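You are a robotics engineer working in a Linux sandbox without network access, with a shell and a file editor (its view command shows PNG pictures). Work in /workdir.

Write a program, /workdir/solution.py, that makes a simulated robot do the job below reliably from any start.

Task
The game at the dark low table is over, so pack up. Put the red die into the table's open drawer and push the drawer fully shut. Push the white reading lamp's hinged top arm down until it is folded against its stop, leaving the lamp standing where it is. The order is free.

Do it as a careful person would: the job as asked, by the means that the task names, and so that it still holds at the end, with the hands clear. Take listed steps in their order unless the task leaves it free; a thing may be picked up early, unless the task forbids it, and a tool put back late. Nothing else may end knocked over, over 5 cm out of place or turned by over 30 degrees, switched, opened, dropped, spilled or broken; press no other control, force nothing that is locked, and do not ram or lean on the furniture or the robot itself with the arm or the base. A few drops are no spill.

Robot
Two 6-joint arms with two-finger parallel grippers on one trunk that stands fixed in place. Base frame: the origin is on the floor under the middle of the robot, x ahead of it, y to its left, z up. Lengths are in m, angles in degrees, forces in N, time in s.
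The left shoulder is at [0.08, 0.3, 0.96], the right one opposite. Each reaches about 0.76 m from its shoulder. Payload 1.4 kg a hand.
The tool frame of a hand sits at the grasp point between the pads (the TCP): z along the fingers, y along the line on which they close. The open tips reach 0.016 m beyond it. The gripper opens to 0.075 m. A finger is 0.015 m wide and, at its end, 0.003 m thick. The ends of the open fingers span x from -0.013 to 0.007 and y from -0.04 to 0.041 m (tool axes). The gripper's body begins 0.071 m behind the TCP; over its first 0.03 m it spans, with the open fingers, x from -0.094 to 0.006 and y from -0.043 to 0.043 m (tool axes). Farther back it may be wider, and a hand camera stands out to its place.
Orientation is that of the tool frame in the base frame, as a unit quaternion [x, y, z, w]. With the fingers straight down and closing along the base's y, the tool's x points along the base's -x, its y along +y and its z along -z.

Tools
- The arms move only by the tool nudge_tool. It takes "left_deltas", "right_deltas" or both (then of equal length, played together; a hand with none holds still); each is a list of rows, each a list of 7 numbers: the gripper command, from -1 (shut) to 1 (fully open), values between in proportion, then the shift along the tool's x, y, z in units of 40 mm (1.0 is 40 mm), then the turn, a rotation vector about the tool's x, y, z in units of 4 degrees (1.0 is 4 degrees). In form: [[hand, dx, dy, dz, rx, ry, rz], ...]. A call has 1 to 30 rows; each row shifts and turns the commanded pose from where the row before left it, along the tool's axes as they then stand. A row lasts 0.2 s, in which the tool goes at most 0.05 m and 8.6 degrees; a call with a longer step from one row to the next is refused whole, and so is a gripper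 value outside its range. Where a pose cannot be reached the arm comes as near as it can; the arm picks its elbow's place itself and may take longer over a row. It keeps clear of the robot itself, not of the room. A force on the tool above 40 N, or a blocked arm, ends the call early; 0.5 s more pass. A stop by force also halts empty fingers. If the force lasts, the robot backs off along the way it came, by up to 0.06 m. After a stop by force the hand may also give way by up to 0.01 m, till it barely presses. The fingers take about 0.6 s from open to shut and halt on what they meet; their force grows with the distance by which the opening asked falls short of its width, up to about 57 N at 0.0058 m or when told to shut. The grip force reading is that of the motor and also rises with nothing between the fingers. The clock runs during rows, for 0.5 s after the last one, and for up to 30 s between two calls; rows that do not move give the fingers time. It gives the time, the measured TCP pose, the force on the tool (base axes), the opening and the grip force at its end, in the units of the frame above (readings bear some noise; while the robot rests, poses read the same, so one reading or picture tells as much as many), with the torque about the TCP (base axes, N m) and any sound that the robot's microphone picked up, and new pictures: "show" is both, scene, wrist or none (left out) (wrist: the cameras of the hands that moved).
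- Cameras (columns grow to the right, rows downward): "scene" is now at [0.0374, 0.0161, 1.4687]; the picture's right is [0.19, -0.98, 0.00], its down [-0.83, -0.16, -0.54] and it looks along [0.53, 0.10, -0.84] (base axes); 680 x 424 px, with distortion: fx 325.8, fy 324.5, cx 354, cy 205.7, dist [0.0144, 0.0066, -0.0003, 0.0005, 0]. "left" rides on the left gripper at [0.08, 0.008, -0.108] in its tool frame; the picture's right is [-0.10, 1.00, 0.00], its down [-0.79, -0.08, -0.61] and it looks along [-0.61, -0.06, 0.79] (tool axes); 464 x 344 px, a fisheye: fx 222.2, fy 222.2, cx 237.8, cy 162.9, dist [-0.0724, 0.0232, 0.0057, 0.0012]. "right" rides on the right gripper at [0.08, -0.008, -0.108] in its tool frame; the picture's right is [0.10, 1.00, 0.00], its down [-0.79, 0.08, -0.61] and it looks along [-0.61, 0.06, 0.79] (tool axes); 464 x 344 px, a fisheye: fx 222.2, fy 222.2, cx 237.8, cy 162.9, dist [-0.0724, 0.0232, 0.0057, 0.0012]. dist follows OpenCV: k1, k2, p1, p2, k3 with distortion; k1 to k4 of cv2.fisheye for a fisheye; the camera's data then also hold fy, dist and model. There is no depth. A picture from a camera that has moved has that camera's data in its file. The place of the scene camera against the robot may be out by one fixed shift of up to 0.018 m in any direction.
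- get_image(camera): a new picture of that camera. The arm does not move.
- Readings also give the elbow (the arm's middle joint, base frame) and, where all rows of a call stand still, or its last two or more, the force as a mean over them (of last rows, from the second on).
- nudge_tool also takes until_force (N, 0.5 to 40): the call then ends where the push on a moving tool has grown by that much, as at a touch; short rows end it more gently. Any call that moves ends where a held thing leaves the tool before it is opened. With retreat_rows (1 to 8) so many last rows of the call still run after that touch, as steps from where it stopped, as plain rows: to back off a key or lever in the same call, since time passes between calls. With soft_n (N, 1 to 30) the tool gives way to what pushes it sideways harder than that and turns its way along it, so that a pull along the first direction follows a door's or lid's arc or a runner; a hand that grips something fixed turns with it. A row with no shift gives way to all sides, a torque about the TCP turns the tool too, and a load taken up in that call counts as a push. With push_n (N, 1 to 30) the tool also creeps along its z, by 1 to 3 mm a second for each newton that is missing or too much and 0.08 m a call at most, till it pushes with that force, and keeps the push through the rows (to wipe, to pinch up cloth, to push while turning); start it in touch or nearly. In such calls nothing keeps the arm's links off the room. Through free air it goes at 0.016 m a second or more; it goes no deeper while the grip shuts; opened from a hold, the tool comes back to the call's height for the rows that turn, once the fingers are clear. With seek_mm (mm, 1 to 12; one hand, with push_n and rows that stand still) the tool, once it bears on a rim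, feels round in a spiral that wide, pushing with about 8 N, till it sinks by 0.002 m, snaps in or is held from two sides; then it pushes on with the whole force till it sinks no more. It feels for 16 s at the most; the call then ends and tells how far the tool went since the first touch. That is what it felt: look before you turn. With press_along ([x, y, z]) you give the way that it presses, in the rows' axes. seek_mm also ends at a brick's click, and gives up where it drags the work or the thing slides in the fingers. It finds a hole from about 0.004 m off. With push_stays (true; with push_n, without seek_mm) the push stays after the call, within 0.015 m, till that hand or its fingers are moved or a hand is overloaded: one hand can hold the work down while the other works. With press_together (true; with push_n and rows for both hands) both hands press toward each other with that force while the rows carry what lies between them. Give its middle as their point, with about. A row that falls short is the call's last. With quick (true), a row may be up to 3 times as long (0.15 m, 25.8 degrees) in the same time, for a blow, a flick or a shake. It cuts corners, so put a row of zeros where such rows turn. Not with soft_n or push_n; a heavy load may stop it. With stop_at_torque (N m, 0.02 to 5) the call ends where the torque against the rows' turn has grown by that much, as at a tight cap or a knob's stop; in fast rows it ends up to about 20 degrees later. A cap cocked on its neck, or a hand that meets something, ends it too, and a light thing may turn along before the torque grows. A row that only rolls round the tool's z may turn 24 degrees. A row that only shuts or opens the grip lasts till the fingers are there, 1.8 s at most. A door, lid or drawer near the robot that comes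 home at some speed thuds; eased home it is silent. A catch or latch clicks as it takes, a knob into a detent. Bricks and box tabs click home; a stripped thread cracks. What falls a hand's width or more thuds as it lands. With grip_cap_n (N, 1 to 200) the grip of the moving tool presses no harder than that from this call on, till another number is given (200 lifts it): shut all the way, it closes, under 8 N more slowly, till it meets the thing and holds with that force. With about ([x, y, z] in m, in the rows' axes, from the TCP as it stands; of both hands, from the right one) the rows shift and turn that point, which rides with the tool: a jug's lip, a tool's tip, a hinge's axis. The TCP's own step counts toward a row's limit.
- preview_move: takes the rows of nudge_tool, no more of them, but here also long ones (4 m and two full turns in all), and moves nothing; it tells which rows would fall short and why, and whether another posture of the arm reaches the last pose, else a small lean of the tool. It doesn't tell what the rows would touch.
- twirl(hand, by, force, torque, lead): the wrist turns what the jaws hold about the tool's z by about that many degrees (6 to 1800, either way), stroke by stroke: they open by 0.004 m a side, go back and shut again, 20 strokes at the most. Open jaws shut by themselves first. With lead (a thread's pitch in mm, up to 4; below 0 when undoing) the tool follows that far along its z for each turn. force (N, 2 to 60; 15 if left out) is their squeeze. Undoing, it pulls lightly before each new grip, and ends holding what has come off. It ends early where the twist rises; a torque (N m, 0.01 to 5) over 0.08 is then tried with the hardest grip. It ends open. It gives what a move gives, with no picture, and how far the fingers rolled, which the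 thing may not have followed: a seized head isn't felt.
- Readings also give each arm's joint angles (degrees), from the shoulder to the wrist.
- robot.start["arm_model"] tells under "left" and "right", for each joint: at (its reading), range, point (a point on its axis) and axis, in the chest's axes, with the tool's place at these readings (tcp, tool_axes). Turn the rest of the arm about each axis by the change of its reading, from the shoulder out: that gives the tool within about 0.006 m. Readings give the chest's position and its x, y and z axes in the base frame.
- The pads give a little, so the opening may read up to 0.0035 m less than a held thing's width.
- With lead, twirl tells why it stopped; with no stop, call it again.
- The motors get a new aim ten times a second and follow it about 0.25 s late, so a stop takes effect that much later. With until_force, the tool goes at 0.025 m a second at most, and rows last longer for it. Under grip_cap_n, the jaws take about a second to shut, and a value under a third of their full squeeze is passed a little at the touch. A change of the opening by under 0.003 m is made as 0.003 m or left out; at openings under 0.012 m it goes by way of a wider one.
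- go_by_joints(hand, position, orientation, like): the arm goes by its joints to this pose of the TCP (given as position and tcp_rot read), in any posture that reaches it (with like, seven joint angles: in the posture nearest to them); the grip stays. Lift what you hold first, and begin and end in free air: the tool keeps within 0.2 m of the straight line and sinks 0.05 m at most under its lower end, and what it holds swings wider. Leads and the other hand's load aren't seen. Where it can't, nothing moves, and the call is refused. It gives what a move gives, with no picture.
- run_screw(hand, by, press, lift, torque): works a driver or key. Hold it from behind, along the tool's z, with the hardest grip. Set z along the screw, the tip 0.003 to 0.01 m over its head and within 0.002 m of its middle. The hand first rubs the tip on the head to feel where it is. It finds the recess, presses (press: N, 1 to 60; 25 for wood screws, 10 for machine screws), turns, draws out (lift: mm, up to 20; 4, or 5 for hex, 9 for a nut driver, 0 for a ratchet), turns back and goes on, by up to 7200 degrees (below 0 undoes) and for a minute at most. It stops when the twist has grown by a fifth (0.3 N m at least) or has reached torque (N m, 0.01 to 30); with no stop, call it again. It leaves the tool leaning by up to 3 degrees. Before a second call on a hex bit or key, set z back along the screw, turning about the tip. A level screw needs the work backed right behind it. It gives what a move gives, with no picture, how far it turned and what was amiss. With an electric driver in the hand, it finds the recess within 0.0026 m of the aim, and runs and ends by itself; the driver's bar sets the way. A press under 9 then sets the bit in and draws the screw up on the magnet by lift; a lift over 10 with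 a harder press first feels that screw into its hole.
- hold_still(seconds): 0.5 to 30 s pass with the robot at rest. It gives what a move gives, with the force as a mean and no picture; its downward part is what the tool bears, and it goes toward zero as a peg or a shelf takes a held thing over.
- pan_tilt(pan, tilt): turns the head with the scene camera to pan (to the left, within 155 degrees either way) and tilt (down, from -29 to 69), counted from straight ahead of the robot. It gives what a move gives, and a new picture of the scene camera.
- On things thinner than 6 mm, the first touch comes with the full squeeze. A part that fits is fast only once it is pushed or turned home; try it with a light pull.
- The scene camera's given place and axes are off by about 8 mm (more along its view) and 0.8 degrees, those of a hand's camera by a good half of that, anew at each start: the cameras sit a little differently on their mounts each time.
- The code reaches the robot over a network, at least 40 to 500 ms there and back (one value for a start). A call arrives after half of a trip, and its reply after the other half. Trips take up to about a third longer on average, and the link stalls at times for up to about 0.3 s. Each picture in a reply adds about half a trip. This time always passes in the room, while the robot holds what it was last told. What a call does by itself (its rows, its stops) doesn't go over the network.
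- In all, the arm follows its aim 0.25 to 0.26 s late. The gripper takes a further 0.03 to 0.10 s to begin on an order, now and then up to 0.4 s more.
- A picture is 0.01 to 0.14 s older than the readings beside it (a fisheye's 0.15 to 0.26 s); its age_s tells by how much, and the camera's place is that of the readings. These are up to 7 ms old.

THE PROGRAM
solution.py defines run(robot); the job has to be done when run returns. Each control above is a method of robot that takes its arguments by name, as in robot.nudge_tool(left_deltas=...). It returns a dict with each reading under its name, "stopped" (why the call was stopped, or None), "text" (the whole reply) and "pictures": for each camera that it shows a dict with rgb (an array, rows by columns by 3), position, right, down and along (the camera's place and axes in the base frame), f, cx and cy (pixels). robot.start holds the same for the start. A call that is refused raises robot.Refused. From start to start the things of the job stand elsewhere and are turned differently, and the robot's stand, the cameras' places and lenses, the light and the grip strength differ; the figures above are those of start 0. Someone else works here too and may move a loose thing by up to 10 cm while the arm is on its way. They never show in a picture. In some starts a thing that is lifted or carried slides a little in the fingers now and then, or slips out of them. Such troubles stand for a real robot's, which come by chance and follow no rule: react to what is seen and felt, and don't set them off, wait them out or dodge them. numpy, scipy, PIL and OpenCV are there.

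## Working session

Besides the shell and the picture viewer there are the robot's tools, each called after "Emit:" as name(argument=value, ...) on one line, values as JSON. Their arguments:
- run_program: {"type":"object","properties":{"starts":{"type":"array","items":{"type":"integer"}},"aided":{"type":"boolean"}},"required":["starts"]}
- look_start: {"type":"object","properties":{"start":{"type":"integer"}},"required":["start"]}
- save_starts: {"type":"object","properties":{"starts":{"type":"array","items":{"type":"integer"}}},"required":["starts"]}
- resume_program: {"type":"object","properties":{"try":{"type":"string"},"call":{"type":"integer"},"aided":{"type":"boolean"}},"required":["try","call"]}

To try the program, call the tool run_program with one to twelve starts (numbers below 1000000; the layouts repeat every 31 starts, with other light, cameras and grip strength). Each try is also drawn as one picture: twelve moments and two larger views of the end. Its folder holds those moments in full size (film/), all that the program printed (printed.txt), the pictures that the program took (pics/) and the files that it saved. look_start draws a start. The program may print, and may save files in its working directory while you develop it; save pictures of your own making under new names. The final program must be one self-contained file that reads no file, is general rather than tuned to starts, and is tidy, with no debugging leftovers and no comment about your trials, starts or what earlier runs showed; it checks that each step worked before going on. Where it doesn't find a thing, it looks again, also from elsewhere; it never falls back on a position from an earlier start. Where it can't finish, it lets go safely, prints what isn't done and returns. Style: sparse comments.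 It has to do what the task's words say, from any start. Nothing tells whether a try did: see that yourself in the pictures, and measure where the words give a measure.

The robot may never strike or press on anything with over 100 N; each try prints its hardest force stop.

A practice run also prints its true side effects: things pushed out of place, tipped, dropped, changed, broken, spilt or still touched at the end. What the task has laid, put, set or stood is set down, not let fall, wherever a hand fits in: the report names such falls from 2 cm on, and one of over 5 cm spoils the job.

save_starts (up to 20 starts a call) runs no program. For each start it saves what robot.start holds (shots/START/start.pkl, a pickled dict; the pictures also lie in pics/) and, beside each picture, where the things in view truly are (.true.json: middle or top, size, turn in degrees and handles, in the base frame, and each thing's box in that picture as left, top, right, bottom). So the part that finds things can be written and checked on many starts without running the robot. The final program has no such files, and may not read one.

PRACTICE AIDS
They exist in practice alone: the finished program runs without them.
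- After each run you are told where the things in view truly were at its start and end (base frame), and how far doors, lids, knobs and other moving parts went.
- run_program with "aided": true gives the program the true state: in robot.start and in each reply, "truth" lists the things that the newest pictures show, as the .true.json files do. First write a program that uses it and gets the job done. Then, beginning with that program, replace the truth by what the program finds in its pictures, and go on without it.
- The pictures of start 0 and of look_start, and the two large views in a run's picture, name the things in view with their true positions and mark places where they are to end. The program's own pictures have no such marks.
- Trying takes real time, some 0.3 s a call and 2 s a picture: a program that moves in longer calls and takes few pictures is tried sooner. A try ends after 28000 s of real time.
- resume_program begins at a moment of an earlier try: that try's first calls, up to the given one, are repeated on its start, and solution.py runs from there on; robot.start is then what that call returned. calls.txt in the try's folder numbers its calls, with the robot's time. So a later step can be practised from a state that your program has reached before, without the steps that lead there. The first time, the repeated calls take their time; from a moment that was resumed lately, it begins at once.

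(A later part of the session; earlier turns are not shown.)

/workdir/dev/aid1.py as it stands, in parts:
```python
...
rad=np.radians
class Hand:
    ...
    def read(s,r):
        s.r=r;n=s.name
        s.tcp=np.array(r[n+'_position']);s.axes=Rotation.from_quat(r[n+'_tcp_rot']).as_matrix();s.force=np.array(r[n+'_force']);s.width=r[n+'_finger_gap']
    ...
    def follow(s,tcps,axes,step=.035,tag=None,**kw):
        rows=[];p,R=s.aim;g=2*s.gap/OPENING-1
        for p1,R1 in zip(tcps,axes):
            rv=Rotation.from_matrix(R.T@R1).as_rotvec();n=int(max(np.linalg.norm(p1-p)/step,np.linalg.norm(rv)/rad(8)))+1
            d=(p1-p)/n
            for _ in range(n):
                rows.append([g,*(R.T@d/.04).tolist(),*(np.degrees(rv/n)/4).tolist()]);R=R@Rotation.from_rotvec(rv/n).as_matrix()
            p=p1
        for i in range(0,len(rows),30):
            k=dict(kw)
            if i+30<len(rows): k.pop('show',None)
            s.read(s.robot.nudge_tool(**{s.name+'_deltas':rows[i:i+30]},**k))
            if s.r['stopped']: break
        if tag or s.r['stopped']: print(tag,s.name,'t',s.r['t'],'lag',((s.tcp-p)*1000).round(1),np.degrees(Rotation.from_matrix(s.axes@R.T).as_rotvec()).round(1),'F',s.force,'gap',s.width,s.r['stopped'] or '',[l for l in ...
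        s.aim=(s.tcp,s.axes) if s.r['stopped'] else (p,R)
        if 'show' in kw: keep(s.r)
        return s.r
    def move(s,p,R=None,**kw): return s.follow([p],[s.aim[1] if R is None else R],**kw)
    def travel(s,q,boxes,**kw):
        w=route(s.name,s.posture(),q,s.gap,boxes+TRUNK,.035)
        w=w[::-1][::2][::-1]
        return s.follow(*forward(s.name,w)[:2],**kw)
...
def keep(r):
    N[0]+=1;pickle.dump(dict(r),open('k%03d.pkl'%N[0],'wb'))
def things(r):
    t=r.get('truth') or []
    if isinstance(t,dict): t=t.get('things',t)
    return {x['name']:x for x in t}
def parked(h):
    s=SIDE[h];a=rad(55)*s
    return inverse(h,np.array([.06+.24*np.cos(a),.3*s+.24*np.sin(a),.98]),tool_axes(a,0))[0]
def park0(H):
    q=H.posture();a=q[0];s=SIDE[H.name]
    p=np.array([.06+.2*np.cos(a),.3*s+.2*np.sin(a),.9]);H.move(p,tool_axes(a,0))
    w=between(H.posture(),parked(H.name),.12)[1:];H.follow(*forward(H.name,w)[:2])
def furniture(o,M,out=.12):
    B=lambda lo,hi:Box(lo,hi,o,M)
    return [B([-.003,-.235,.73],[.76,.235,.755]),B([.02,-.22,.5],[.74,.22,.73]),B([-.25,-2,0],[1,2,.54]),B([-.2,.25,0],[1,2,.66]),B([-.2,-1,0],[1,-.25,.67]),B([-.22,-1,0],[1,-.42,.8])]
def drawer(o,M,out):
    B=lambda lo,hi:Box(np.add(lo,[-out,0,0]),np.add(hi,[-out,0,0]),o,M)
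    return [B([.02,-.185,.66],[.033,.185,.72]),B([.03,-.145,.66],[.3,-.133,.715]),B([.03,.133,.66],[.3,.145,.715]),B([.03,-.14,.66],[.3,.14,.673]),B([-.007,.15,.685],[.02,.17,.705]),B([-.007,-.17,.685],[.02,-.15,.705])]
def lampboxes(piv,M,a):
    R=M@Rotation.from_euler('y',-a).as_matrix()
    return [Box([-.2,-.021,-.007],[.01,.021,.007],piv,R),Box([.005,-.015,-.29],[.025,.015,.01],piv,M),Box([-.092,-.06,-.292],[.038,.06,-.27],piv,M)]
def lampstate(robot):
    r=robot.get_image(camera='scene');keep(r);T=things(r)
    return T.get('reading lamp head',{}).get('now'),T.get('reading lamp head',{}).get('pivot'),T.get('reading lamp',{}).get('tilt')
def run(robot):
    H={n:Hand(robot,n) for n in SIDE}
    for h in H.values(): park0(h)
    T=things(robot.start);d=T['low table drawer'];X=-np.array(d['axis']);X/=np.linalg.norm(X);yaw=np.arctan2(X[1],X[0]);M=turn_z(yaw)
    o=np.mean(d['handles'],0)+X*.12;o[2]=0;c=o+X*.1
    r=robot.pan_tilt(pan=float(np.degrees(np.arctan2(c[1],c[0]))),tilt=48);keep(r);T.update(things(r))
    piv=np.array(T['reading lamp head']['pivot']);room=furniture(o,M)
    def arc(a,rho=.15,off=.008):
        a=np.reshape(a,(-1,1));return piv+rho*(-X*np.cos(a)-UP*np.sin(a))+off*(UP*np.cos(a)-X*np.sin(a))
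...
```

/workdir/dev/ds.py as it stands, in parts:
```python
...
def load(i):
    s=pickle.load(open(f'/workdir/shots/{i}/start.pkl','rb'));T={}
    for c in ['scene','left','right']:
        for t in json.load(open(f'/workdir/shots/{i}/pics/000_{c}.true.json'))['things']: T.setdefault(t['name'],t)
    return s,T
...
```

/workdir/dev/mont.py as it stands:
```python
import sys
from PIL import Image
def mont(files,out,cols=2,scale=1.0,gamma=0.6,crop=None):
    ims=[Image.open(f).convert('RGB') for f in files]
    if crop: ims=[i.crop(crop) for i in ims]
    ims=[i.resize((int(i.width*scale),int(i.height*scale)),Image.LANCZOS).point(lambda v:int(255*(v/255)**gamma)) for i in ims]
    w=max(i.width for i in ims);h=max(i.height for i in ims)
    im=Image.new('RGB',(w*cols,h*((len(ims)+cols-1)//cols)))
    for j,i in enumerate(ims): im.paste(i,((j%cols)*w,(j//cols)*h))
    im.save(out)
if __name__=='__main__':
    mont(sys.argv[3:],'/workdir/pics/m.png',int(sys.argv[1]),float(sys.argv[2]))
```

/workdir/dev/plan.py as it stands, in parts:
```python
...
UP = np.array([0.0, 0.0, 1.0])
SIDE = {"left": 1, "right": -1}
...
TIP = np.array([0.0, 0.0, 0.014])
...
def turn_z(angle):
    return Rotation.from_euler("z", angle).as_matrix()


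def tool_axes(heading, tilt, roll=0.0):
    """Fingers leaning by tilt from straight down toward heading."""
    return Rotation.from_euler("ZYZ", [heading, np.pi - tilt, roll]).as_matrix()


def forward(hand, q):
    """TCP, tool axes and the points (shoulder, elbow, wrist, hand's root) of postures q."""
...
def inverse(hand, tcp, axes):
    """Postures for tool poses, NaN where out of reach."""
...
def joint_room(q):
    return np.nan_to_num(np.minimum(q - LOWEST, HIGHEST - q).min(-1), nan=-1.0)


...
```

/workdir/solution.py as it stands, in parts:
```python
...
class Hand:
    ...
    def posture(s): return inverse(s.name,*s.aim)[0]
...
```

```bash
cd /workdir/runs/005_start8; head -36 printed.txt | cut -c1-210; tail -22 calls.txt | cut -c1-160 | head -14
```

```text
lamp right 0 75
pre right t 14.0 lag [ 1.   0.8 -1.6] [0.5 0.8 0.4] F [ 6.6 -0.2  4. ] gap 0.0  []
     (-0.0, [0.655, -0.252, 1.047], 0)
20 right t 17.7 lag [10.3  1.5 43.4] [ 1.8 -7.7  0.1] F [-0.6 -0.9  5.8] gap 0.0  []
     (-0.0, [0.654, -0.252, 1.047], 0)
45 right t 20.1 lag [18.1  3.8 85.9] [  2.3 -16.3  -0.2] F [-7.5 -0.2  9.4] gap 0.0  []
     (-5.1, [0.655, -0.252, 1.047], 0)
70 right t 23.0 lag [ 23.6   3.8 126.2] [  2.8 -23.1  -0.2] F [ 0.5 -0.1 -0.4] gap 0.0 stopped in row 7 (right hand): the arm was blocked (hand on something outside); the commanded pose is now the measured one 
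     (-20.0, [0.676, -0.252, 1.048], 4)
80 right t 25.7 lag [ 23.2   3.9 136.5] [  2.8 -24.   -0.4] F [-0.3  0.2  1. ] gap 0.0 stopped in row 6 (right hand): the arm was blocked (hand on something outside); the commanded pose is now the measured one 
     (-21.2, [0.702, -0.252, 1.048], 9)
84 right t 28.2 lag [ 23.5   3.9 139.6] [  2.5 -23.9  -0.4] F [ 0.1 -0.6  0.7] gap 0.0 stopped in row 5 (right hand): the arm was blocked (hand on something outside); the commanded pose is now the measured one 
     (-21.7, [0.713, -0.252, 1.047], 11)
87 right t 30.9 lag [ 22.6   3.5 140.1] [  1.9 -23.8   0.2] F [-1.2 -0.6  0.8] gap 0.0 stopped in row 5 (right hand): the arm was blocked (hand on something outside); the commanded pose is now the measured one 
     (-22.8, [0.72, -0.252, 1.046], 13)
90 right t 33.5 lag [ 24.3   3.8 141. ] [  1.8 -23.4   0.3] F [0.9 0.4 0.6] gap 0.0 stopped in row 5 (right hand): the arm was blocked (hand on something outside); the commanded pose is now the measured one []
     (-24.1, [0.73, -0.252, 1.045], 15)
93 right t 36.0 lag [ 23.6   4.2 139.9] [  1.8 -23.3   0.1] F [0.5 0.4 0.9] gap 0.0 stopped in row 5 (right hand): the arm was blocked (hand on something outside); the commanded pose is now the measured one []
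     (-25.5, [0.737, -0.252, 1.044], 16)
     (-25.5, [0.658, -0.252, 1.047], 1)
die right 20 25 misalign 5.0
over right t 50.5 lag [-7.4 -2.2  0.8] [ 0.1  1.8 -0.1] F [5.4 1.  1.4] gap 0.0498  []
0.05 right t 51.8 lag [-7.8 -1.6  2.7] [ 0.1  1.6 -0.1] F [ 0.6 -0.3  1.6] gap 0.0498  []
    [ 0.585 -0.058  0.763]
0.025 right t 53.0 lag [-10.2  -1.8  -0.2] [ 0.1  2.  -0.1] F [8.8 3.4 0.9] gap 0.0498  []
    [ 0.585 -0.058  0.763]
0.012 right t 54.1 lag [-10.1  -2.    0.9] [-0.1  2.   0. ] F [-10.2  -4.9   3.7] gap 0.0498  []
    [ 0.585 -0.058  0.763]
touch right t 56.5 lag [-10.7  -2.6  19.7] [-0.1  2.1 -0.1] F [ 0.9 -0.6  0.8] gap 0.0498 stopped in row 7 (right hand): the force on the tool changed by as much as was asked; the commanded pose now lies on the
   tip z 0.7552691752562873
zero right t 57.5 lag [0. 0. 0.] [0. 0. 0.] F [0.7 0.  0.7] gap 0.0498  []
up right t 58.4 lag [ 0.1  0.1 -2.8] [0. 0. 0.] F [-0.1 -0.3 -0.9] gap 0.0498  []
shut right t 59.6 lag [-0.8  0.  -2.8] [-0.2  0.1  0.1] F [-4.4 -1.3  0.4] gap 0.0149  []
55.3 {'name': 'dice', 'centre': [0.585, -0.055, 0.763], 'size': [0.016, 0.016, 0.016], 'yaw': -164.0, 'tilt': 0, 'foot_top_z': [0.755, 0.771]}
lift right t 60.9 lag [ -3.6  -1.6 -13.8] [-0.7  1.2  0. ] F [ 6.6  3.4 -2.2] gap 0.0149  []
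55.1 {'name': 'dice', 'centre': [0.581, -0.057, 0.791], 'size': [0.016, 0.016, 0.016], 'yaw': -164.0, 'tilt': 2, 'foot_top_z': [0.783, 0.799]}
29 50.5 s nudge_tool
30 51.8 s nudge_tool
31 53.0 s nudge_tool
32 54.1 s nudge_tool
33 56.5 s nudge_tool
34 57.5 s nudge_tool
35 58.4 s nudge_tool
36 59.6 s nudge_tool
37 60.9 s nudge_tool
38 65.3 s nudge_tool
39 67.1 s nudge_tool
40 69.9 s nudge_tool
41 71.1 s nudge_tool
42 73.0 s nudge_tool
```

View /workdir/runs/005_start8/film.png

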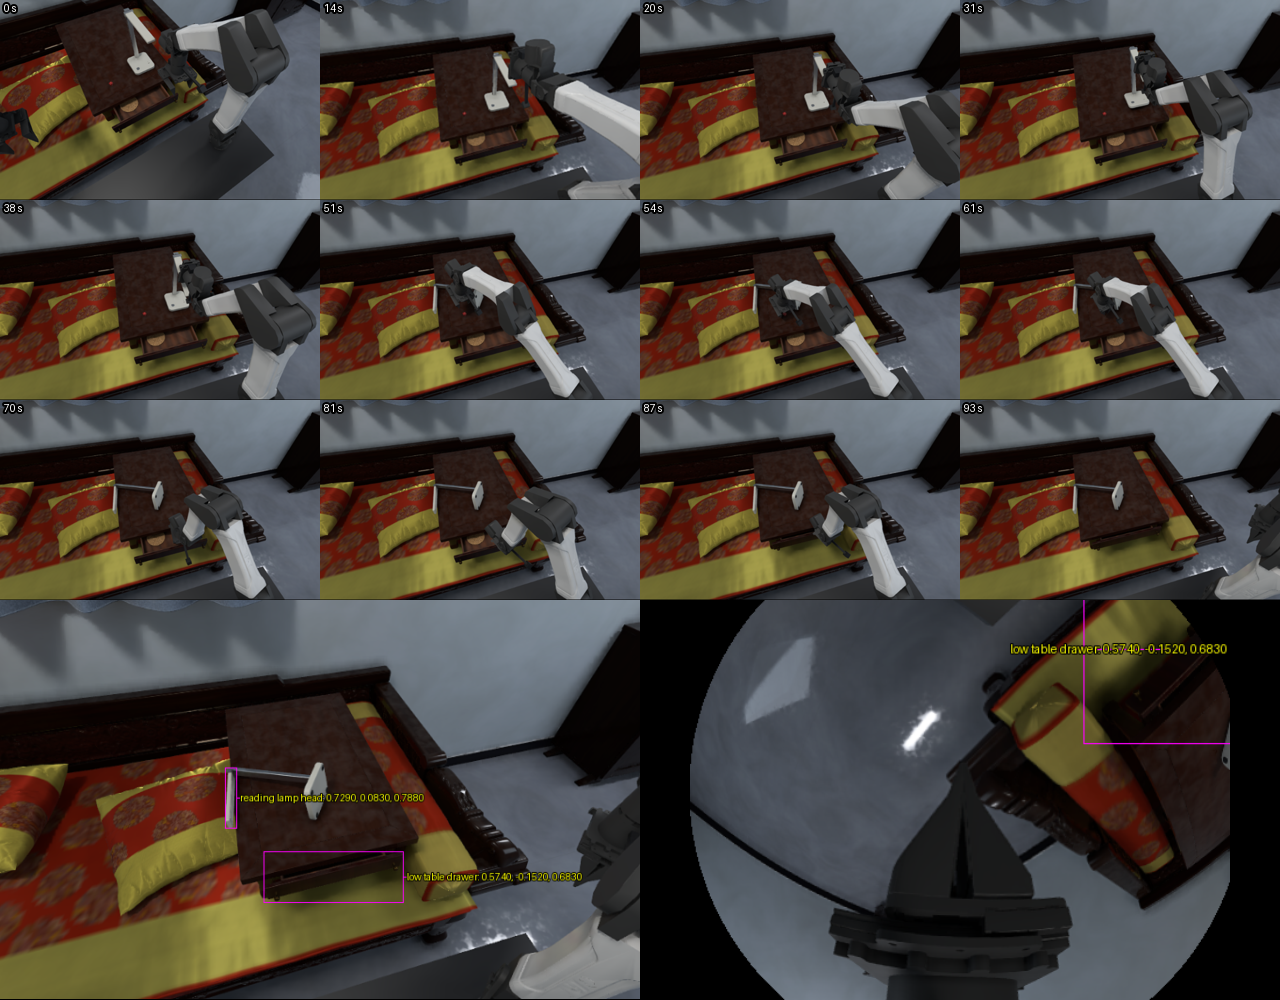

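```bash
cd /workdir/runs/005_start8; python3 - <<'E'
import pickle,glob,numpy as np
for f in sorted(glob.glob('k*.pkl')):
    r=pickle.load(open(f,'rb'))
    if 't' not in r: continue
    extra=[l for l in r['text'].split('\n') if not l.startswith(('t:','left','right_','chest','head','right joints'))]
    if r['t']<27 or 72<r['t']<79: print(f,r['t'],r['right_position'],r['right_joint angles'],r['right_force'],r['right_torque'],extra)
E
sed -n 1,3p printed.txt | cut -c1-200; grep -c . printed.txt; sed -n 5,16p calls.txt | cut -c1-100; cd pics; python3 /workdir/dev/mont.py 3 1 $(ls 0*_right.png | sed -n 2,7p)
```

```text
k001.pkl 8.8 [0.197, -0.4954, 0.9789] [-54.8, 1.9, 0.0, 102.8, 74.9, 90.2, 0.1] [-0.9, 3.3, -1.4] [-0.04, 0.01, -0.01] []
k002.pkl 14.0 [0.4997, -0.2512, 1.0956] [9.1, -10.4, 0.0, 117.8, -1.5, 98.2, 2.9] [6.6, -0.2, 4.0] [0.04, 0.13, 0.03] []
k003.pkl 15.5 [0.4916, -0.2522, 1.0576] [9.3, -11.1, 0.0, 127.1, -10.2, 98.6, 3.0] [2.2, -1.5, 1.5] [0.06, 0.09, 0.01] []
k005.pkl 17.7 [0.5081, -0.2505, 1.0502] [9.2, -7.3, 0.0, 133.7, -29.1, 98.6, 2.9] [-0.6, -0.9, 5.8] [0.06, -0.07, 0.0] []
k007.pkl 20.1 [0.5479, -0.2482, 1.0361] [8.8, 5.6, 0.0, 134.0, -51.0, 98.7, 2.1] [-7.5, -0.2, 9.4] [-0.08, 0.22, -0.01] []
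k009.pkl 23.0 [0.6063, -0.2482, 1.0386] [7.6, 20.0, 0.0, 123.0, -61.2, 97.7, 1.6] [0.5, -0.1, -0.4] [0.01, -0.03, -0.03] ['stops so far: 1', 'stopped in row 7 (right hand): the arm was blocked (hand on something outside); the commanded pose is now the measured one']
k011.pkl 25.7 [0.6308, -0.2481, 1.0408] [7.2, 24.5, 0.0, 116.7, -60.2, 97.3, 1.6] [-0.3, 0.2, 1.0] [0.02, -0.04, 0.02] ['stops so far: 2', 'stopped in row 6 (right hand): the arm was blocked (hand on something outside); the commanded pose is now the measured one']
k034.pkl 73.0 [0.428, -0.2031, 0.7933] [17.3, 21.5, 0.0, 130.6, -5.2, 99.6, 14.3] [-0.5, 0.2, -6.1] [0.04, -0.1, 0.01] ['stops so far: 6']
k035.pkl 75.7 [0.304, -0.2104, 0.7635] [36.0, 19.6, 0.0, 143.3, 2.9, 116.6, 5.5] [2.1, 1.0, -1.9] [0.05, -0.01, 0.0] ["right hand out of reach, approached as far as the arm can: row 7 (row 7: the arm would meet the robot's body; short by 0.006 m and 2.0 degrees)", 'stops so far: 6']
k036.pkl 77.9 [0.3266, -0.2264, 0.746] [30.7, 25.4, 0.0, 141.8, -3.6, 115.9, -0.2] [-3.3, -0.1, 1.1] [-0.04, 0.02, -0.06] ['stops so far: 6']
lamp right 0 75
pre right t 14.0 lag [ 1.   0.8 -1.6] [0.5 0.8 0.4] F [ 6.6 -0.2  4. ] gap 0.0  []
     (-0.0, [0.655, -0.252, 1.047], 0)
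57
5 8.8 s pan_tilt
6 14.0 s nudge_tool
7 15.5 s nudge_tool
8 15.8 s get_image
9 17.7 s nudge_tool
10 18.0 s get_image
11 20.1 s nudge_tool
12 20.4 s get_image
13 23.0 s nudge_tool
14 23.3 s get_image
15 25.7 s nudge_tool
16 26.0 s get_image
```

View /workdir/pics/m.png

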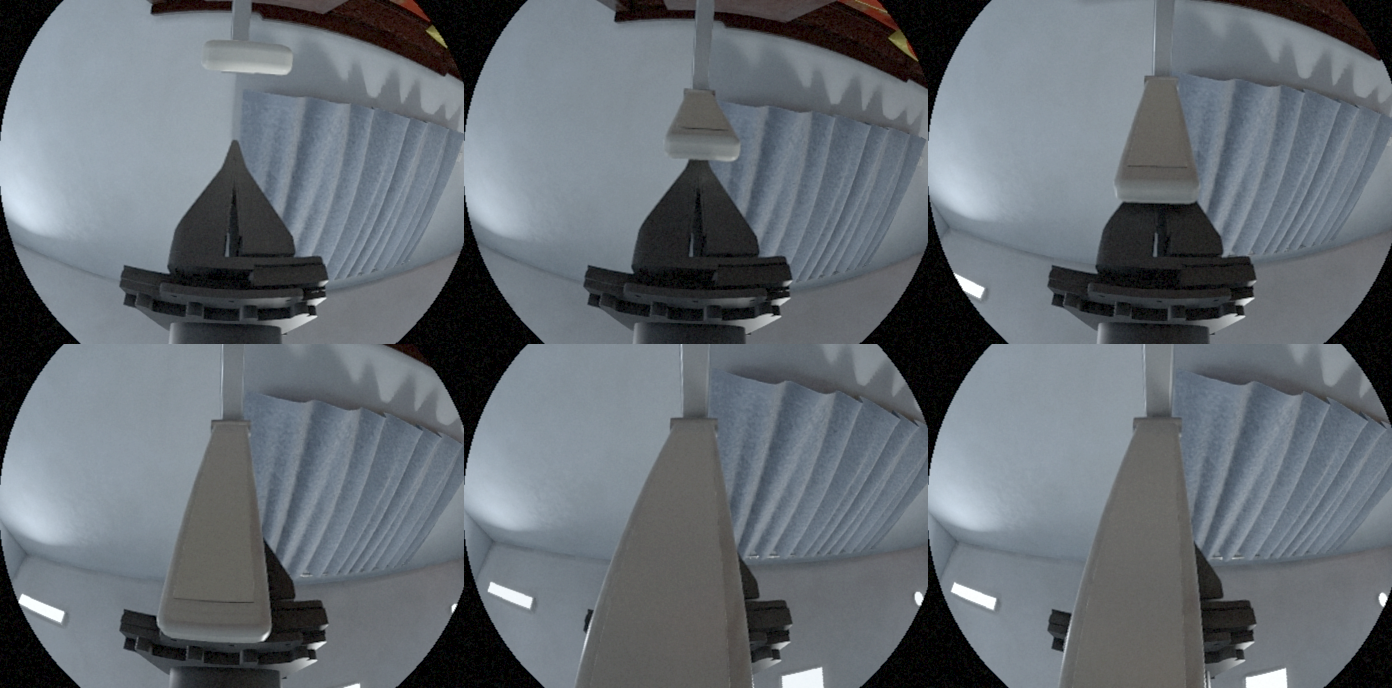

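```bash
cd /workdir/dev
python3 - <<'E'
s=open('aid1.py').read()
base=s[:s.index("def run(robot):")]
base=base.replace("if s.r['stopped']: break","if s.r['stopped'] or 'out of reach' in s.r['text']: break").replace("s.aim=(s.tcp,s.axes) if s.r['stopped'] else (p,R)","s.aim=(s.tcp,s.axes) if s.r['stopped'] or 'out of reach' in s.r['text'] else (p,R)\n        if 'out of reach' in s.r['text']: print([l for l in s.r['text'].split('\\n') if 'out of reach' in l])")
open('aidbase.py','w').write(base)
E
cat > aid2.py <<'E'
def run(robot):
    H={n:Hand(robot,n) for n in SIDE}
    for h in H.values(): park0(h)
    T=things(robot.start);d=T['low table drawer'];X=-np.array(d['axis']);X/=np.linalg.norm(X);yaw=np.arctan2(X[1],X[0]);M=turn_z(yaw)
    o=np.mean(d['handles'],0)+X*.12;o[2]=0;c=o+X*.1
    r=robot.pan_tilt(pan=float(np.degrees(np.arctan2(c[1],c[0]))),tilt=46);keep(r);T.update(things(r))
    piv=np.array(T['reading lamp head']['pivot']);room=furniture(o,M);RHO=.165
    def arc(a,rho=RHO,off=.008):
        a=np.reshape(a,(-1,1));return piv+rho*(-X*np.cos(a)-UP*np.sin(a))+off*(UP*np.cos(a)-X*np.sin(a))
    best=[]
    for n in SIDE:
        for psi in range(-45,46,15):
            for tilt in range(50,101,5):
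                R=tool_axes(yaw+rad(psi),rad(tilt));q=inverse(n,arc(rad(np.arange(-15,92,5)))-R@TIP,R);jr=joint_room(q).min()
                if jr>0: best.append((min(jr,.3)*100-abs(psi)*.3-abs(tilt-65)*.3,n,psi,tilt,R))
    _,n,psi,tilt,R=max(best,key=lambda x:x[0]);h=H[n];print('lamp',n,psi,tilt)
    h.gap=0
    h.travel(inverse(n,arc(rad(-15))-R@TIP,R)[0],room+drawer(o,M,.12)+lampboxes(piv,M,0),show='both')
    h.move(arc(rad(-2))[0]-R@TIP,show='both')
    for k in range(40):
        tip=h.tcp+h.axes@TIP;v=M.T@(tip-piv);a=np.arctan2(-v[2],-v[0])+np.arctan2(.008,RHO)
        e=arc(a+rad(5 if a<rad(75) else 1.5))[0]-tip
        rv=Rotation.from_matrix(R@h.axes.T).as_rotvec()*.7
        R1=Rotation.from_rotvec(rv).as_matrix()@h.aim[1]
        h.move(h.aim[0]+h.aim[1]@TIP+e-R1@TIP,R1,step=.008,show='both')
        t=things(h.r);hd=t.get('reading lamp head',{});tip=h.tcp+h.axes@TIP;v=M.T@(tip-piv)
        sh=(M.T@(np.array(hd.get('pivot',piv))-piv)*1000).round()
        print('a %.1f true %s r %.0f y %.0f'%(np.degrees(np.arctan2(-v[2],-v[0])+np.arctan2(.008,RHO)),hd.get('now'),np.hypot(v[0],v[2])*1000,v[1]*1000),'piv',sh,'tl',t.get('reading lamp',{}).get('tilt'),'lag',(M.T@(h.aim[0]+h.aim[1]@TIP-tip)*1000).round(),'F',(M.T@h.force).round())
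        if np.linalg.norm(sh)>14 or h.r['stopped']: break
    h.aim=h.aim
    h.move(h.tcp-X*.06,h.axes,show='both');print(lampstate(robot))
    h.travel(parked(n),room+drawer(o,M,.12)+lampboxes(piv,M,rad(-hd.get('now',-86))),show='scene')
E
cat plan.py aidbase.py aid2.py > ../solution.py
```

```text
(no output)
```

Emit:
run_program(starts=[8,1], aided=true)

```text
start 8: the program ran to its end; ended at 27 s after 15 calls; force stops 0; side effects: none; picture: runs/006_start8/film.png
truly, at the start (base frame, m): dice middle [0.585, -0.058, 0.763], turned -155.0 degrees; low table drawer middle [0.497, -0.152, 0.683], slid to 0.12 (shut 0.0, open 0.22); reading lamp head middle [0.569, -0.252, 1.047], turned to -0.0 degrees (shut -86.0, open 0.0); reading lamp key middle [0.592, -0.219, 0.776], slid to -0.0 (shut 0.0, open 0.001); coaster middle [0.48, -0.092, 0.676], turned -90.0 degrees; reading lamp middle [0.628, -0.252, 0.905], turned -90.0 degrees
truly, at the end (base frame, m): dice middle [0.585, -0.058, 0.763], turned -155.0 degrees; low table drawer middle [0.497, -0.152, 0.683], slid to 0.12 (shut 0.0, open 0.22); reading lamp head middle [0.569, -0.252, 1.047], turned to -0.2 degrees (shut -86.0, open 0.0)
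truly, parts that move: low table drawer slides from 0 (shut) to 220 (open) mm: 120 at the start, 120 to 120 on the way, 120 at the end; reading lamp head turns from -86 (shut) to 0 (open) degrees: -0 at the start, -0.2 to -0 on the way, -0.2 at the end; reading lamp key slides from 0 (shut) to 1 (open) mm: -0 at the start, -0 to -0 on the way, -0 at the end
lamp right 0 65
a 1.3 true -0.0 r 164 y -0 piv [-1.  0.  0.] tl 0 lag [-2.  1. -5.] F [ 4. -0.  4.]
a 1.6 true -0.1 r 161 y 1 piv [-1.  0.  0.] tl 0 lag [ -6.  -0. -18.] F [ 1. -0.  4.]
a 1.8 true -0.1 r 159 y 1 piv [-1.  0.  0.] tl 0 lag [-11.  -1. -32.] F [ 0. -0.  4.]
a 2.3 true -0.1 r 159 y 0 piv [-3.  0.  1.] tl 0 lag [-17.  -1. -45.] F [-1.  0.  7.]
a 4.6 true -0.1 r 160 y 2 piv [-30.   0.   7.] tl 6 lag [-22.  -3. -53.] F [-1.  0.  7.]
(-0.2, [0.655, -0.252, 1.047], 0)

start 1: the program ran to its end; ended at 32 s after 16 calls; force stops 0; side effects: none; picture: runs/006_start1/film.png
truly, at the start (base frame, m): dice middle [0.45, 0.182, 0.763], turned 111.0 degrees; inside of the low table drawer top [0.553, 0.055, 0.673], turned -45.0 degrees; low table drawer middle [0.53, 0.032, 0.683], slid to 0.12 (shut 0.0, open 0.22); reading lamp head middle [0.651, 0.012, 1.047], turned to -0.0 degrees (shut -86.0, open 0.0); coaster middle [0.475, 0.062, 0.676], turned -45.0 degrees; reading lamp key middle [0.645, 0.052, 0.776], slid to -0.0 (shut 0.0, open 0.001); reading lamp middle [0.693, 0.054, 0.905], turned -45.0 degrees; low table middle [0.778, 0.28, 0.632], turned -45.0 degrees
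truly, at the end (base frame, m): dice middle [0.45, 0.182, 0.763], turned 111.0 degrees; inside of the low table drawer top [0.553, 0.055, 0.673], turned -45.0 degrees; low table drawer middle [0.53, 0.032, 0.683], slid to 0.12 (shut 0.0, open 0.22); reading lamp head middle [0.651, 0.012, 1.047], turned to -0.2 degrees (shut -86.0, open 0.0)
truly, parts that move: low table drawer slides from 0 (shut) to 220 (open) mm: 120 at the start, 120 to 120 on the way, 120 at the end; reading lamp head turns from -86 (shut) to 0 (open) degrees: -0 at the start, -0.2 to -0 on the way, -0.2 at the end; reading lamp key slides from 0 (shut) to 1 (open) mm: -0 at the start, -0 to -0 on the way, -0 at the end
lamp right 0 75
a -1.4 true -0.0 r 161 y -2 piv [0. 0. 0.] tl 0 lag [ -6.   3. -12.] F [ 6. -2.  3.]
a -1.2 true -0.1 r 164 y -1 piv [0. 0. 0.] tl 0 lag [ -8.   4. -26.] F [ 3. -0.  2.]
a -1.0 true -0.1 r 164 y -1 piv [0. 0. 0.] tl 0 lag [-10.   6. -40.] F [ 7. -3.  5.]
a 0.1 true -0.1 r 164 y 0 piv [-8.  1.  2.] tl 1 lag [-12.   5. -51.] F [ 1. -0.  5.]
a 2.2 true -0.1 r 163 y 1 piv [-33.   0.   7.] tl 6 lag [-14.   4. -59.] F [-5.  2.  5.]
(-0.2, [0.712, 0.072, 1.047], 0)
```

```bash
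cd /workdir/runs/006_start8/pics; python3 /workdir/dev/mont.py 3 1 $(ls 0*_right.png | sed -n 3,8p); cd ..; python3 - <<'E'
import pickle,glob,numpy as np
for f in sorted(glob.glob('k*.pkl')):
    r=pickle.load(open(f,'rb'))
    if 't' not in r: continue
    print(f,r['t'],r['right_position'],r['right_joint angles'],r['right_force'],r['right_torque'])
E
```

```text
k001.pkl 8.8 [0.197, -0.4954, 0.9789] [-54.8, 1.9, 0.0, 102.8, 74.9, 90.2, 0.1] [-0.9, 3.3, -1.4] [-0.04, 0.01, -0.01]
k002.pkl 14.0 [0.4876, -0.2515, 1.1044] [9.1, -8.8, 0.0, 107.2, 16.3, 98.0, 4.3] [4.6, -0.5, 3.7] [0.06, 0.03, 0.03]
k003.pkl 15.2 [0.4786, -0.2526, 1.0647] [9.2, -10.3, 0.0, 116.5, 9.8, 98.1, 4.3] [4.2, -0.3, 3.1] [0.06, 0.11, -0.04]
k004.pkl 16.4 [0.4784, -0.2521, 1.0567] [9.4, -11.1, 0.0, 120.6, 4.5, 98.5, 4.1] [4.5, -0.3, 3.5] [0.02, 0.07, 0.0]
k005.pkl 17.6 [0.481, -0.2512, 1.0555] [9.7, -11.1, 0.0, 122.0, 1.7, 99.0, 4.1] [0.7, -0.5, 4.0] [-0.01, 0.02, 0.05]
k006.pkl 18.9 [0.4825, -0.2512, 1.0549] [9.7, -11.1, 0.0, 123.0, -0.3, 98.9, 4.0] [0.3, -0.3, 4.1] [0.09, -0.01, 0.01]
k007.pkl 20.1 [0.4826, -0.2516, 1.0533] [9.6, -11.0, 0.0, 123.2, -0.5, 98.9, 4.0] [-0.8, 0.2, 6.9] [0.0, 0.01, -0.08]
k008.pkl 21.4 [0.4825, -0.2504, 1.0472] [9.8, -10.5, 0.0, 123.7, -0.9, 99.0, 4.0] [-1.4, 0.4, 7.2] [-0.03, -0.02, 0.04]
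k009.pkl 22.6 [0.4247, -0.2502, 1.0472] [12.3, -24.0, 0.0, 132.9, 3.5, 101.3, 4.7] [3.2, -0.6, -0.5] [0.01, -0.11, 0.1]
k011.pkl 26.4 [0.196, -0.495, 0.9793] [-55.0, 2.1, 0.0, 102.7, 75.2, 90.2, 0.0] [-2.4, 5.7, -3.2] [-0.07, 0.02, -0.02]
```

View /workdir/pics/m.png

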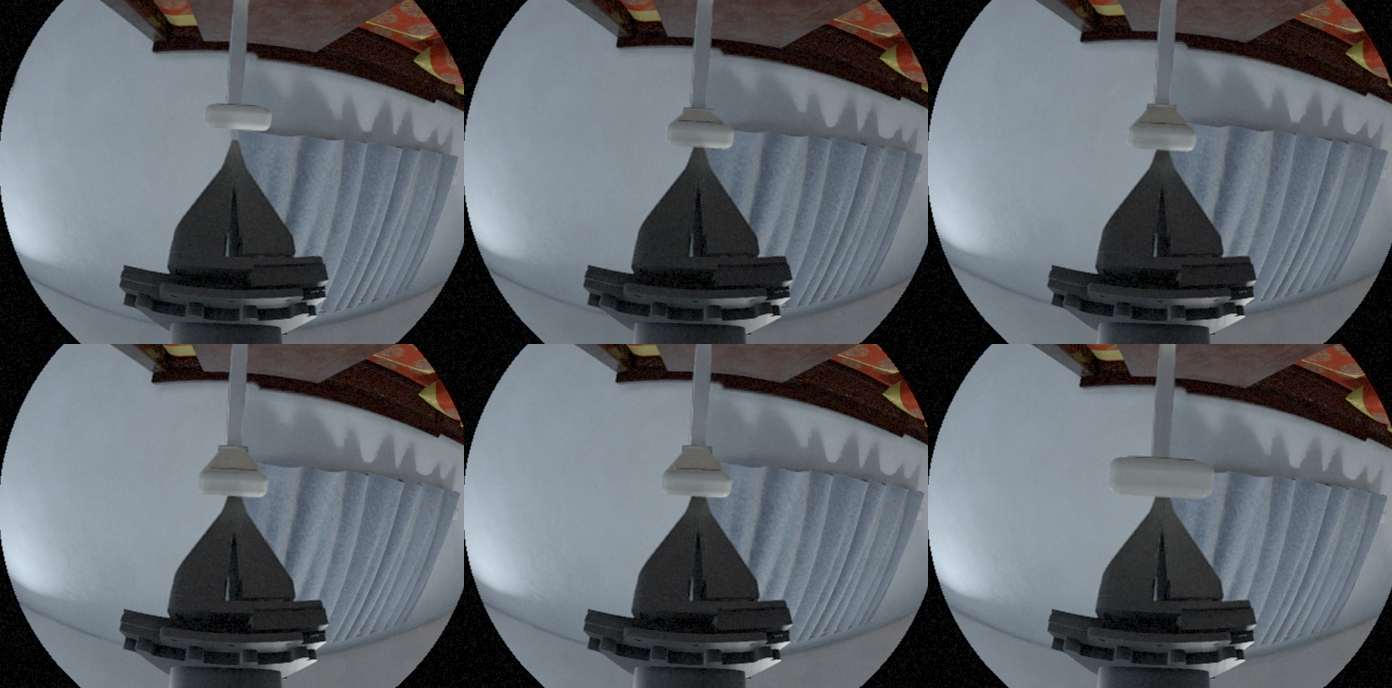

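```bash
cd /workdir/dev
python3 - <<'E'
s=open('aid2.py').read()
s=s.replace("""def arc(a,rho=RHO,off=.008):
        a=np.reshape(a,(-1,1));""","""def arc(a,off=.008):
        a=np.reshape(a,(-1,1));rho=np.interp(np.degrees(a),[10,55],[.11,.185]);""")
s=s.replace("np.arctan2(.008,RHO)","np.arcsin(.008/np.hypot(v[0],v[2]))").replace("range(40)","range(50)")
s=s.replace("'F',(M.T@h.force).round())","'F',(M.T@h.force).round(),'dq',np.degrees(h.posture()-inverse(n,h.tcp,h.axes)[0])[1:4].round(1))")
s=s.replace("abs(tilt-65)*.3","abs(tilt-60)*.3")
open('aid2.py','w').write(s)
E
cat plan.py aidbase.py aid2.py > ../solution.py
```

```text
(no output)
```

Emit:
run_program(starts=[8], aided=true)

```text
start 8: the program ran to its end; ended at 36 s after 20 calls; force stops 0; side effects: none; picture: runs/007_start8/film.png
truly, at the start (base frame, m): dice middle [0.585, -0.058, 0.763], turned -155.0 degrees; low table drawer middle [0.497, -0.152, 0.683], slid to 0.12 (shut 0.0, open 0.22); reading lamp head middle [0.569, -0.252, 1.047], turned to -0.0 degrees (shut -86.0, open 0.0); reading lamp key middle [0.592, -0.219, 0.776], slid to -0.0 (shut 0.0, open 0.001); coaster middle [0.48, -0.092, 0.676], turned -90.0 degrees; reading lamp middle [0.628, -0.252, 0.905], turned -90.0 degrees
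truly, at the end (base frame, m): dice middle [0.585, -0.058, 0.763], turned -155.0 degrees; low table drawer middle [0.497, -0.152, 0.683], slid to 0.12 (shut 0.0, open 0.22); reading lamp head middle [0.569, -0.252, 1.047], turned to -0.2 degrees (shut -86.0, open 0.0)
truly, parts that move: low table drawer slides from 0 (shut) to 220 (open) mm: 120 at the start, 120 to 120 on the way, 120 at the end; reading lamp head turns from -86 (shut) to 0 (open) degrees: -0 at the start, -0.2 to -0 on the way, -0.2 at the end; reading lamp key slides from 0 (shut) to 1 (open) mm: -0 at the start, -0 to -0 on the way, -0 at the end
lamp right 0 60
a 1.8 true -0.0 r 108 y 0 piv [-1.  0.  0.] tl 0 lag [-2.  1. -2.] F [ 6. -1.  4.] dq [0.1 0.2 0.5]
a 2.1 true -0.0 r 106 y 0 piv [-1.  0.  0.] tl 0 lag [ -7.   1. -12.] F [4. 0. 3.] dq [-0.1  0.7  1.6]
a 2.3 true -0.0 r 106 y 0 piv [-1.  0.  0.] tl 0 lag [-11.   1. -21.] F [4. 0. 4.] dq [-0.5  0.8  3.2]
a 2.6 true -0.0 r 107 y 1 piv [-1.  0.  0.] tl 0 lag [-14.  -0. -30.] F [-2. -1.  2.] dq [-1.1  0.8  4.4]
a 2.9 true -0.1 r 107 y 0 piv [-1.  0.  0.] tl 0 lag [-17.  -0. -39.] F [-0.  0.  4.] dq [-1.6  1.1  5.3]
a 3.1 true -0.1 r 107 y 0 piv [-1.  0.  0.] tl 0 lag [-21.  -1. -49.] F [-0.  0.  6.] dq [-2.2  1.4  6. ]
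a 3.4 true -0.1 r 106 y 1 piv [-1.  0.  0.] tl 0 lag [-25.  -1. -58.] F [-1.  0.  7.] dq [-2.8  1.6  7.3]
a 3.7 true -0.1 r 104 y 2 piv [-1.  0.  0.] tl 0 lag [-31.  -3. -68.] F [-2.  0.  6.] dq [-3.   2.2  8.4]
a 4.0 true -0.2 r 103 y 1 piv [-1.  0.  0.] tl 0 lag [-38.  -4. -77.] F [-0.  1.  9.] dq [-3.2  3.   9.3]
None right t 28.0 lag [46.7  5.2 89.5] [  2.5 -19.5  -0.3] F [-0.9 -0.2  0.5] gap 0.0 stopped in row 2 (right hand): the arm was blocked (hand on something outside); the commanded pose is now the measured one []
a 0.6 true -0.2 r 98 y 1 piv [0. 0. 0.] tl 0 lag [0. 0. 0.] F [-1. -0.  0.] dq [0. 0. 0.]
(-0.2, [0.654, -0.252, 1.047], 0)
```

```bash
cd /workdir/dev; cat >> aidbase.py <<'E'
KP=np.array([80,80,80,10,10,10.])
def jac(n,q,pt=TIP):
    Q=q+np.vstack([np.zeros(6),np.eye(6)*1e-5]);p,R,_=forward(n,Q);t=p+R@pt
    return ((t[1:]-t[0])/1e-5).T
def load(h):
    q=inverse(h.name,h.tcp,h.axes)[0];dq=h.posture()-q;J=jac(h.name,q);w=1/np.array([1.,1.5,1.5,.15,.15,.15])
    return np.linalg.lstsq(J.T*w[:,None],KP*dq*w,rcond=None)[0],np.degrees(dq)
def setup(robot):
    H={n:Hand(robot,n) for n in SIDE}
    for h in H.values(): park0(h)
    T=things(robot.start);d=T['low table drawer'];X=-np.array(d['axis']);X/=np.linalg.norm(X);yaw=np.arctan2(X[1],X[0]);M=turn_z(yaw)
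    o=np.mean(d['handles'],0)+X*.12;o[2]=0;c=o+X*.1
    r=robot.pan_tilt(pan=float(np.degrees(np.arctan2(c[1],c[0]))),tilt=46);keep(r);T.update(things(r))
    return H,T,X,yaw,M,o,np.array(T['reading lamp head']['pivot'])
def steer(h,tip1,R,gain=.7,**kw):
    tip=h.tcp+h.axes@TIP
    R1=Rotation.from_rotvec(Rotation.from_matrix(R@h.axes.T).as_rotvec()*gain).as_matrix()@h.aim[1]
    h.move(h.aim[0]+h.aim[1]@TIP+tip1-tip-R1@TIP,R1,step=.008,**kw)
def report(h,M,piv,tag=''):
    t=things(h.r);hd=t.get('reading lamp head',{});tip=h.tcp+h.axes@TIP;v=M.T@(tip-piv)
    sh=(M.T@(np.array(hd.get('pivot',piv))-piv)*1000).round();F,dq=load(h)
    print(tag,'true',hd.get('now'),'tip',(v*1000).round(),'piv',sh,'tl',t.get('reading lamp',{}).get('tilt'),'Fk',(M.T@F).round(1),'Fr',(-M.T@h.force).round(),'dq',dq[1:4].round(1))
    return hd.get('now',0),sh
E
cat > aid3.py <<'E'
def run(robot):
    H,T,X,yaw,M,o,piv=setup(robot);room=furniture(o,M)
    h=H['right'];h.gap=0;n='right'
    P=piv-X*.10+UP*.008;R=tool_axes(rad(12),rad(15));print(np.degrees(inverse(n,P-R@TIP,R)))
    h.travel(inverse(n,P+UP*.04-R@TIP,R)[0],room+drawer(o,M,.12)+lampboxes(piv,M,0))
    h.move(P+UP*.003-R@TIP)
    for k in range(12):
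        tip=h.tcp+h.axes@TIP;steer(h,np.r_[P[:2],tip[2]-.007],R,show='scene');a,sh=report(h,M,piv)
        if a<-4 or np.linalg.norm(sh)>10 or h.r['stopped']: break
    for d in (-.008,-.008,.008,.008,.008,.008):
        tip=h.tcp+h.axes@TIP;steer(h,tip+X*d,R,show='scene');a,sh=report(h,M,piv,d)
    h.move(h.tcp+UP*.04,h.axes)
E
cat plan.py aidbase.py aid3.py > ../solution.py
```

```text
(no output)
```

Emit:
run_program(starts=[21,52], aided=true)

```text
start 21: the program ran to its end; ended at 28 s after 19 calls; force stops 0; side effects: none; picture: runs/008_start21/film.png
truly, at the start (base frame, m): dice middle [0.558, -0.07, 0.763], turned -38.0 degrees; inside of the low table drawer top [0.479, -0.129, 0.673], turned -135.0 degrees; low table drawer middle [0.456, -0.105, 0.683], slid to 0.12 (shut 0.0, open 0.22); reading lamp head middle [0.436, -0.227, 1.047], turned to -0.0 degrees (shut -86.0, open 0.0); reading lamp middle [0.478, -0.269, 0.905], turned -135.0 degrees; reading lamp key middle [0.476, -0.221, 0.776], slid to -0.0 (shut 0.0, open 0.001); coaster middle [0.486, -0.051, 0.676], turned -135.0 degrees; low table middle [0.705, -0.354, 0.632], turned -135.0 degrees; bolster middle [0.464, -0.59, 0.582]
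truly, at the end (base frame, m): dice middle [0.558, -0.07, 0.763], turned -38.0 degrees; inside of the low table drawer top [0.479, -0.129, 0.673], turned -135.0 degrees; low table drawer middle [0.456, -0.105, 0.683], slid to 0.12 (shut 0.0, open 0.22); reading lamp head middle [0.438, -0.228, 1.028], turned to -12.7 degrees (shut -86.0, open 0.0); reading lamp middle [0.478, -0.269, 0.905], turned -136.0 degrees; reading lamp key middle [0.476, -0.22, 0.776], slid to -0.0 (shut 0.0, open 0.001); coaster middle [0.486, -0.051, 0.676], turned -135.0 degrees
truly, parts that move: low table drawer slides from 0 (shut) to 220 (open) mm: 120 at the start, 120 to 120 on the way, 120 at the end; reading lamp head turns from -86 (shut) to 0 (open) degrees: -0 at the start, -12.7 to -0 on the way, -12.7 at the end; reading lamp key slides from 0 (shut) to 1 (open) mm: -0 at the start, -0 to -0 on the way, -0 at the end
[[ 12.88477079  66.70025948  40.96168028 100.74028703  -0.22898704
    0.8546275 ]]
['right hand out of reach, approached as far as the arm can: row 24 (row 24: joint 4 at its end (1 is at the shoulder); short by 0.021 m and 5.0 degrees)']
 true -0.0 tip [-101.   -2.    6.] piv [0. 0. 0.] tl 0 Fk [ 0.1  0.  -0.5] Fr [1. 2. 3.] dq [-0.3 -0.1  0. ]
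 true -0.0 tip [-101.   -2.    6.] piv [0. 0. 0.] tl 0 Fk [ 0.7  1.  -3.5] Fr [-2. -1. -5.] dq [-0.5  1.3 -1.2]
 true -0.9 tip [-101.   -2.    5.] piv [0. 0. 0.] tl 0 Fk [ 1.   1.5 -5.9] Fr [ 2.  5. -2.] dq [-0.9  2.  -1.9]
 true -3.5 tip [-101.   -2.   -1.] piv [0. 0. 0.] tl 0 Fk [ 1.2  1.7 -6.8] Fr [-1. -0. -8.] dq [-1.3  1.9 -2.2]
 true -7.9 tip [-101.   -2.   -9.] piv [0. 0. 0.] tl 0 Fk [ 1.1  1.8 -6.4] Fr [ 1.  1. -6.] dq [-1.4  1.4 -2.3]
-0.008 true -11.5 tip [-101.   -1.  -15.] piv [-1. -1.  0.] tl 0 Fk [ 0.   1.7 -3.6] Fr [-2. -3. -6.] dq [-0.2  1.6 -1.9]
-0.008 true -12.1 tip [-108.    1.  -17.] piv [ 0. -1.  0.] tl 0 Fk [-0.3  1.6 -2.5] Fr [-2. -3. -4.] dq [ 0.4  1.9 -1.6]
0.008 true -12.1 tip [-107.    3.  -18.] piv [ 0. -1.  0.] tl 0 Fk [ 0.2  1.1 -2.4] Fr [3. 2. 1.] dq [-0.2  1.1 -1.3]
0.008 true -12.2 tip [-105.    3.  -17.] piv [ 0. -1.  0.] tl 0 Fk [ 1.4  0.8 -2.7] Fr [ 3.  0. -2.] dq [-0.5  0.8 -1.8]
0.008 true -12.4 tip [-100.    4.  -17.] piv [ 0. -1.  0.] tl 0 Fk [ 1.9  0.7 -2.9] Fr [ 2.  0. -2.] dq [-0.5  0.9 -2. ]
0.008 true -12.6 tip [-92.   5. -15.] piv [ 0. -1.  0.] tl 0 Fk [ 1.8  0.6 -3.4] Fr [ 4.  1. -2.] dq [-0.9  0.5 -1.6]
['right hand out of reach, approached as far as the arm can: row 2 (row 2: joint 4 at its end (1 is at the shoulder); short by 0.018 m and 0.0 degrees)']

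start 52: the program ran to its end; ended at 24 s after 18 calls; force stops 0; side effects: none; picture: runs/008_start52/film.png
truly, at the start (base frame, m): dice middle [0.558, -0.07, 0.763], turned -38.0 degrees; inside of the low table drawer top [0.479, -0.129, 0.673], turned -135.0 degrees; low table drawer middle [0.456, -0.105, 0.683], slid to 0.12 (shut 0.0, open 0.22); reading lamp head middle [0.436, -0.227, 1.047], turned to -0.0 degrees (shut -86.0, open 0.0); reading lamp middle [0.478, -0.269, 0.905], turned -135.0 degrees; reading lamp key middle [0.476, -0.221, 0.776], slid to -0.0 (shut 0.0, open 0.001); coaster middle [0.486, -0.051, 0.676], turned -135.0 degrees; low table middle [0.705, -0.354, 0.632], turned -135.0 degrees; bolster middle [0.464, -0.59, 0.582]
truly, at the end (base frame, m): dice middle [0.558, -0.07, 0.763], turned -38.0 degrees; inside of the low table drawer top [0.479, -0.129, 0.673], turned -135.0 degrees; low table drawer middle [0.456, -0.105, 0.683], slid to 0.12 (shut 0.0, open 0.22); reading lamp head middle [0.437, -0.227, 1.033], turned to -9.2 degrees (shut -86.0, open 0.0); reading lamp middle [0.477, -0.269, 0.905], turned -136.0 degrees; reading lamp key middle [0.476, -0.22, 0.776], slid to -0.0 (shut 0.0, open 0.001); coaster middle [0.486, -0.051, 0.676], turned -135.0 degrees
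truly, parts that move: low table drawer slides from 0 (shut) to 220 (open) mm: 120 at the start, 120 to 120 on the way, 120 at the end; reading lamp head turns from -86 (shut) to 0 (open) degrees: -0 at the start, -9.2 to -0 on the way, -9.2 at the end; reading lamp key slides from 0 (shut) to 1 (open) mm: -0 at the start, -0 to -0 on the way, -0 at the end
[[ 12.88477079  66.70025948  40.96168028 100.74028703  -0.22898704
    0.8546275 ]]
['right hand out of reach, approached as far as the arm can: row 24 (row 24: joint 4 at its end (1 is at the shoulder); short by 0.023 m and 5.0 degrees)']
 true -0.0 tip [-102.   -2.    6.] piv [0. 0. 0.] tl 0 Fk [ 0.1  0.2 -0.7] Fr [2. 5. 4.] dq [-0.7 -0.6 -0.2]
 true -0.0 tip [-102.   -2.    6.] piv [0. 0. 0.] tl 0 Fk [ 0.7  1.1 -3.5] Fr [3. 7. 1.] dq [-1.   0.5 -1.2]
 true -1.0 tip [-102.   -2.    4.] piv [0. 0. 0.] tl 0 Fk [ 0.7  1.3 -5.8] Fr [ 0.  2. -6.] dq [-2.1  0.  -1.1]
 true -6.4 tip [-101.   -2.   -6.] piv [0. 0. 0.] tl 0 Fk [ 0.9  1.6 -4.8] Fr [ 3.  4. -3.] dq [-1.4  0.5 -2.2]
-0.008 true -8.5 tip [-102.   -1.   -9.] piv [0. 0. 0.] tl 0 Fk [ 0.4  1.9 -3. ] Fr [-2. -2. -6.] dq [-0.   1.6 -2.5]
-0.008 true -8.7 tip [-105.   -1.  -10.] piv [-2. -2.  0.] tl 0 Fk [-0.8  1.9 -2.6] Fr [-3. -2. -6.] dq [-0.2  1.1 -1.5]
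0.008 true -8.7 tip [-102.   -1.  -10.] piv [ 0. -1.  0.] tl 0 Fk [-0.8  1.7 -2.9] Fr [3. 5. 1.] dq [-1.   0.1 -1.2]
0.008 true -8.8 tip [-101.   -1.  -10.] piv [ 0. -1.  0.] tl 0 Fk [ 0.3  1.2 -2.9] Fr [5. 5. 2.] dq [-1.6 -0.8 -1.2]
0.008 true -8.8 tip [-100.   -2.  -10.] piv [ 0. -1.  0.] tl 0 Fk [ 1.4  1.1 -3.1] Fr [ 5.  3. -1.] dq [-1.7 -0.8 -2.1]
0.008 true -9.1 tip [-96.  -1.  -9.] piv [ 3. -1.  0.] tl 1 Fk [ 2.2  1.2 -3.6] Fr [7. 5. 1.] dq [-1.6 -0.4 -2.8]
['right hand out of reach, approached as far as the arm can: row 2 (row 2: joint 4 at its end (1 is at the shoulder); short by 0.026 m and 1.0 degrees)']
```

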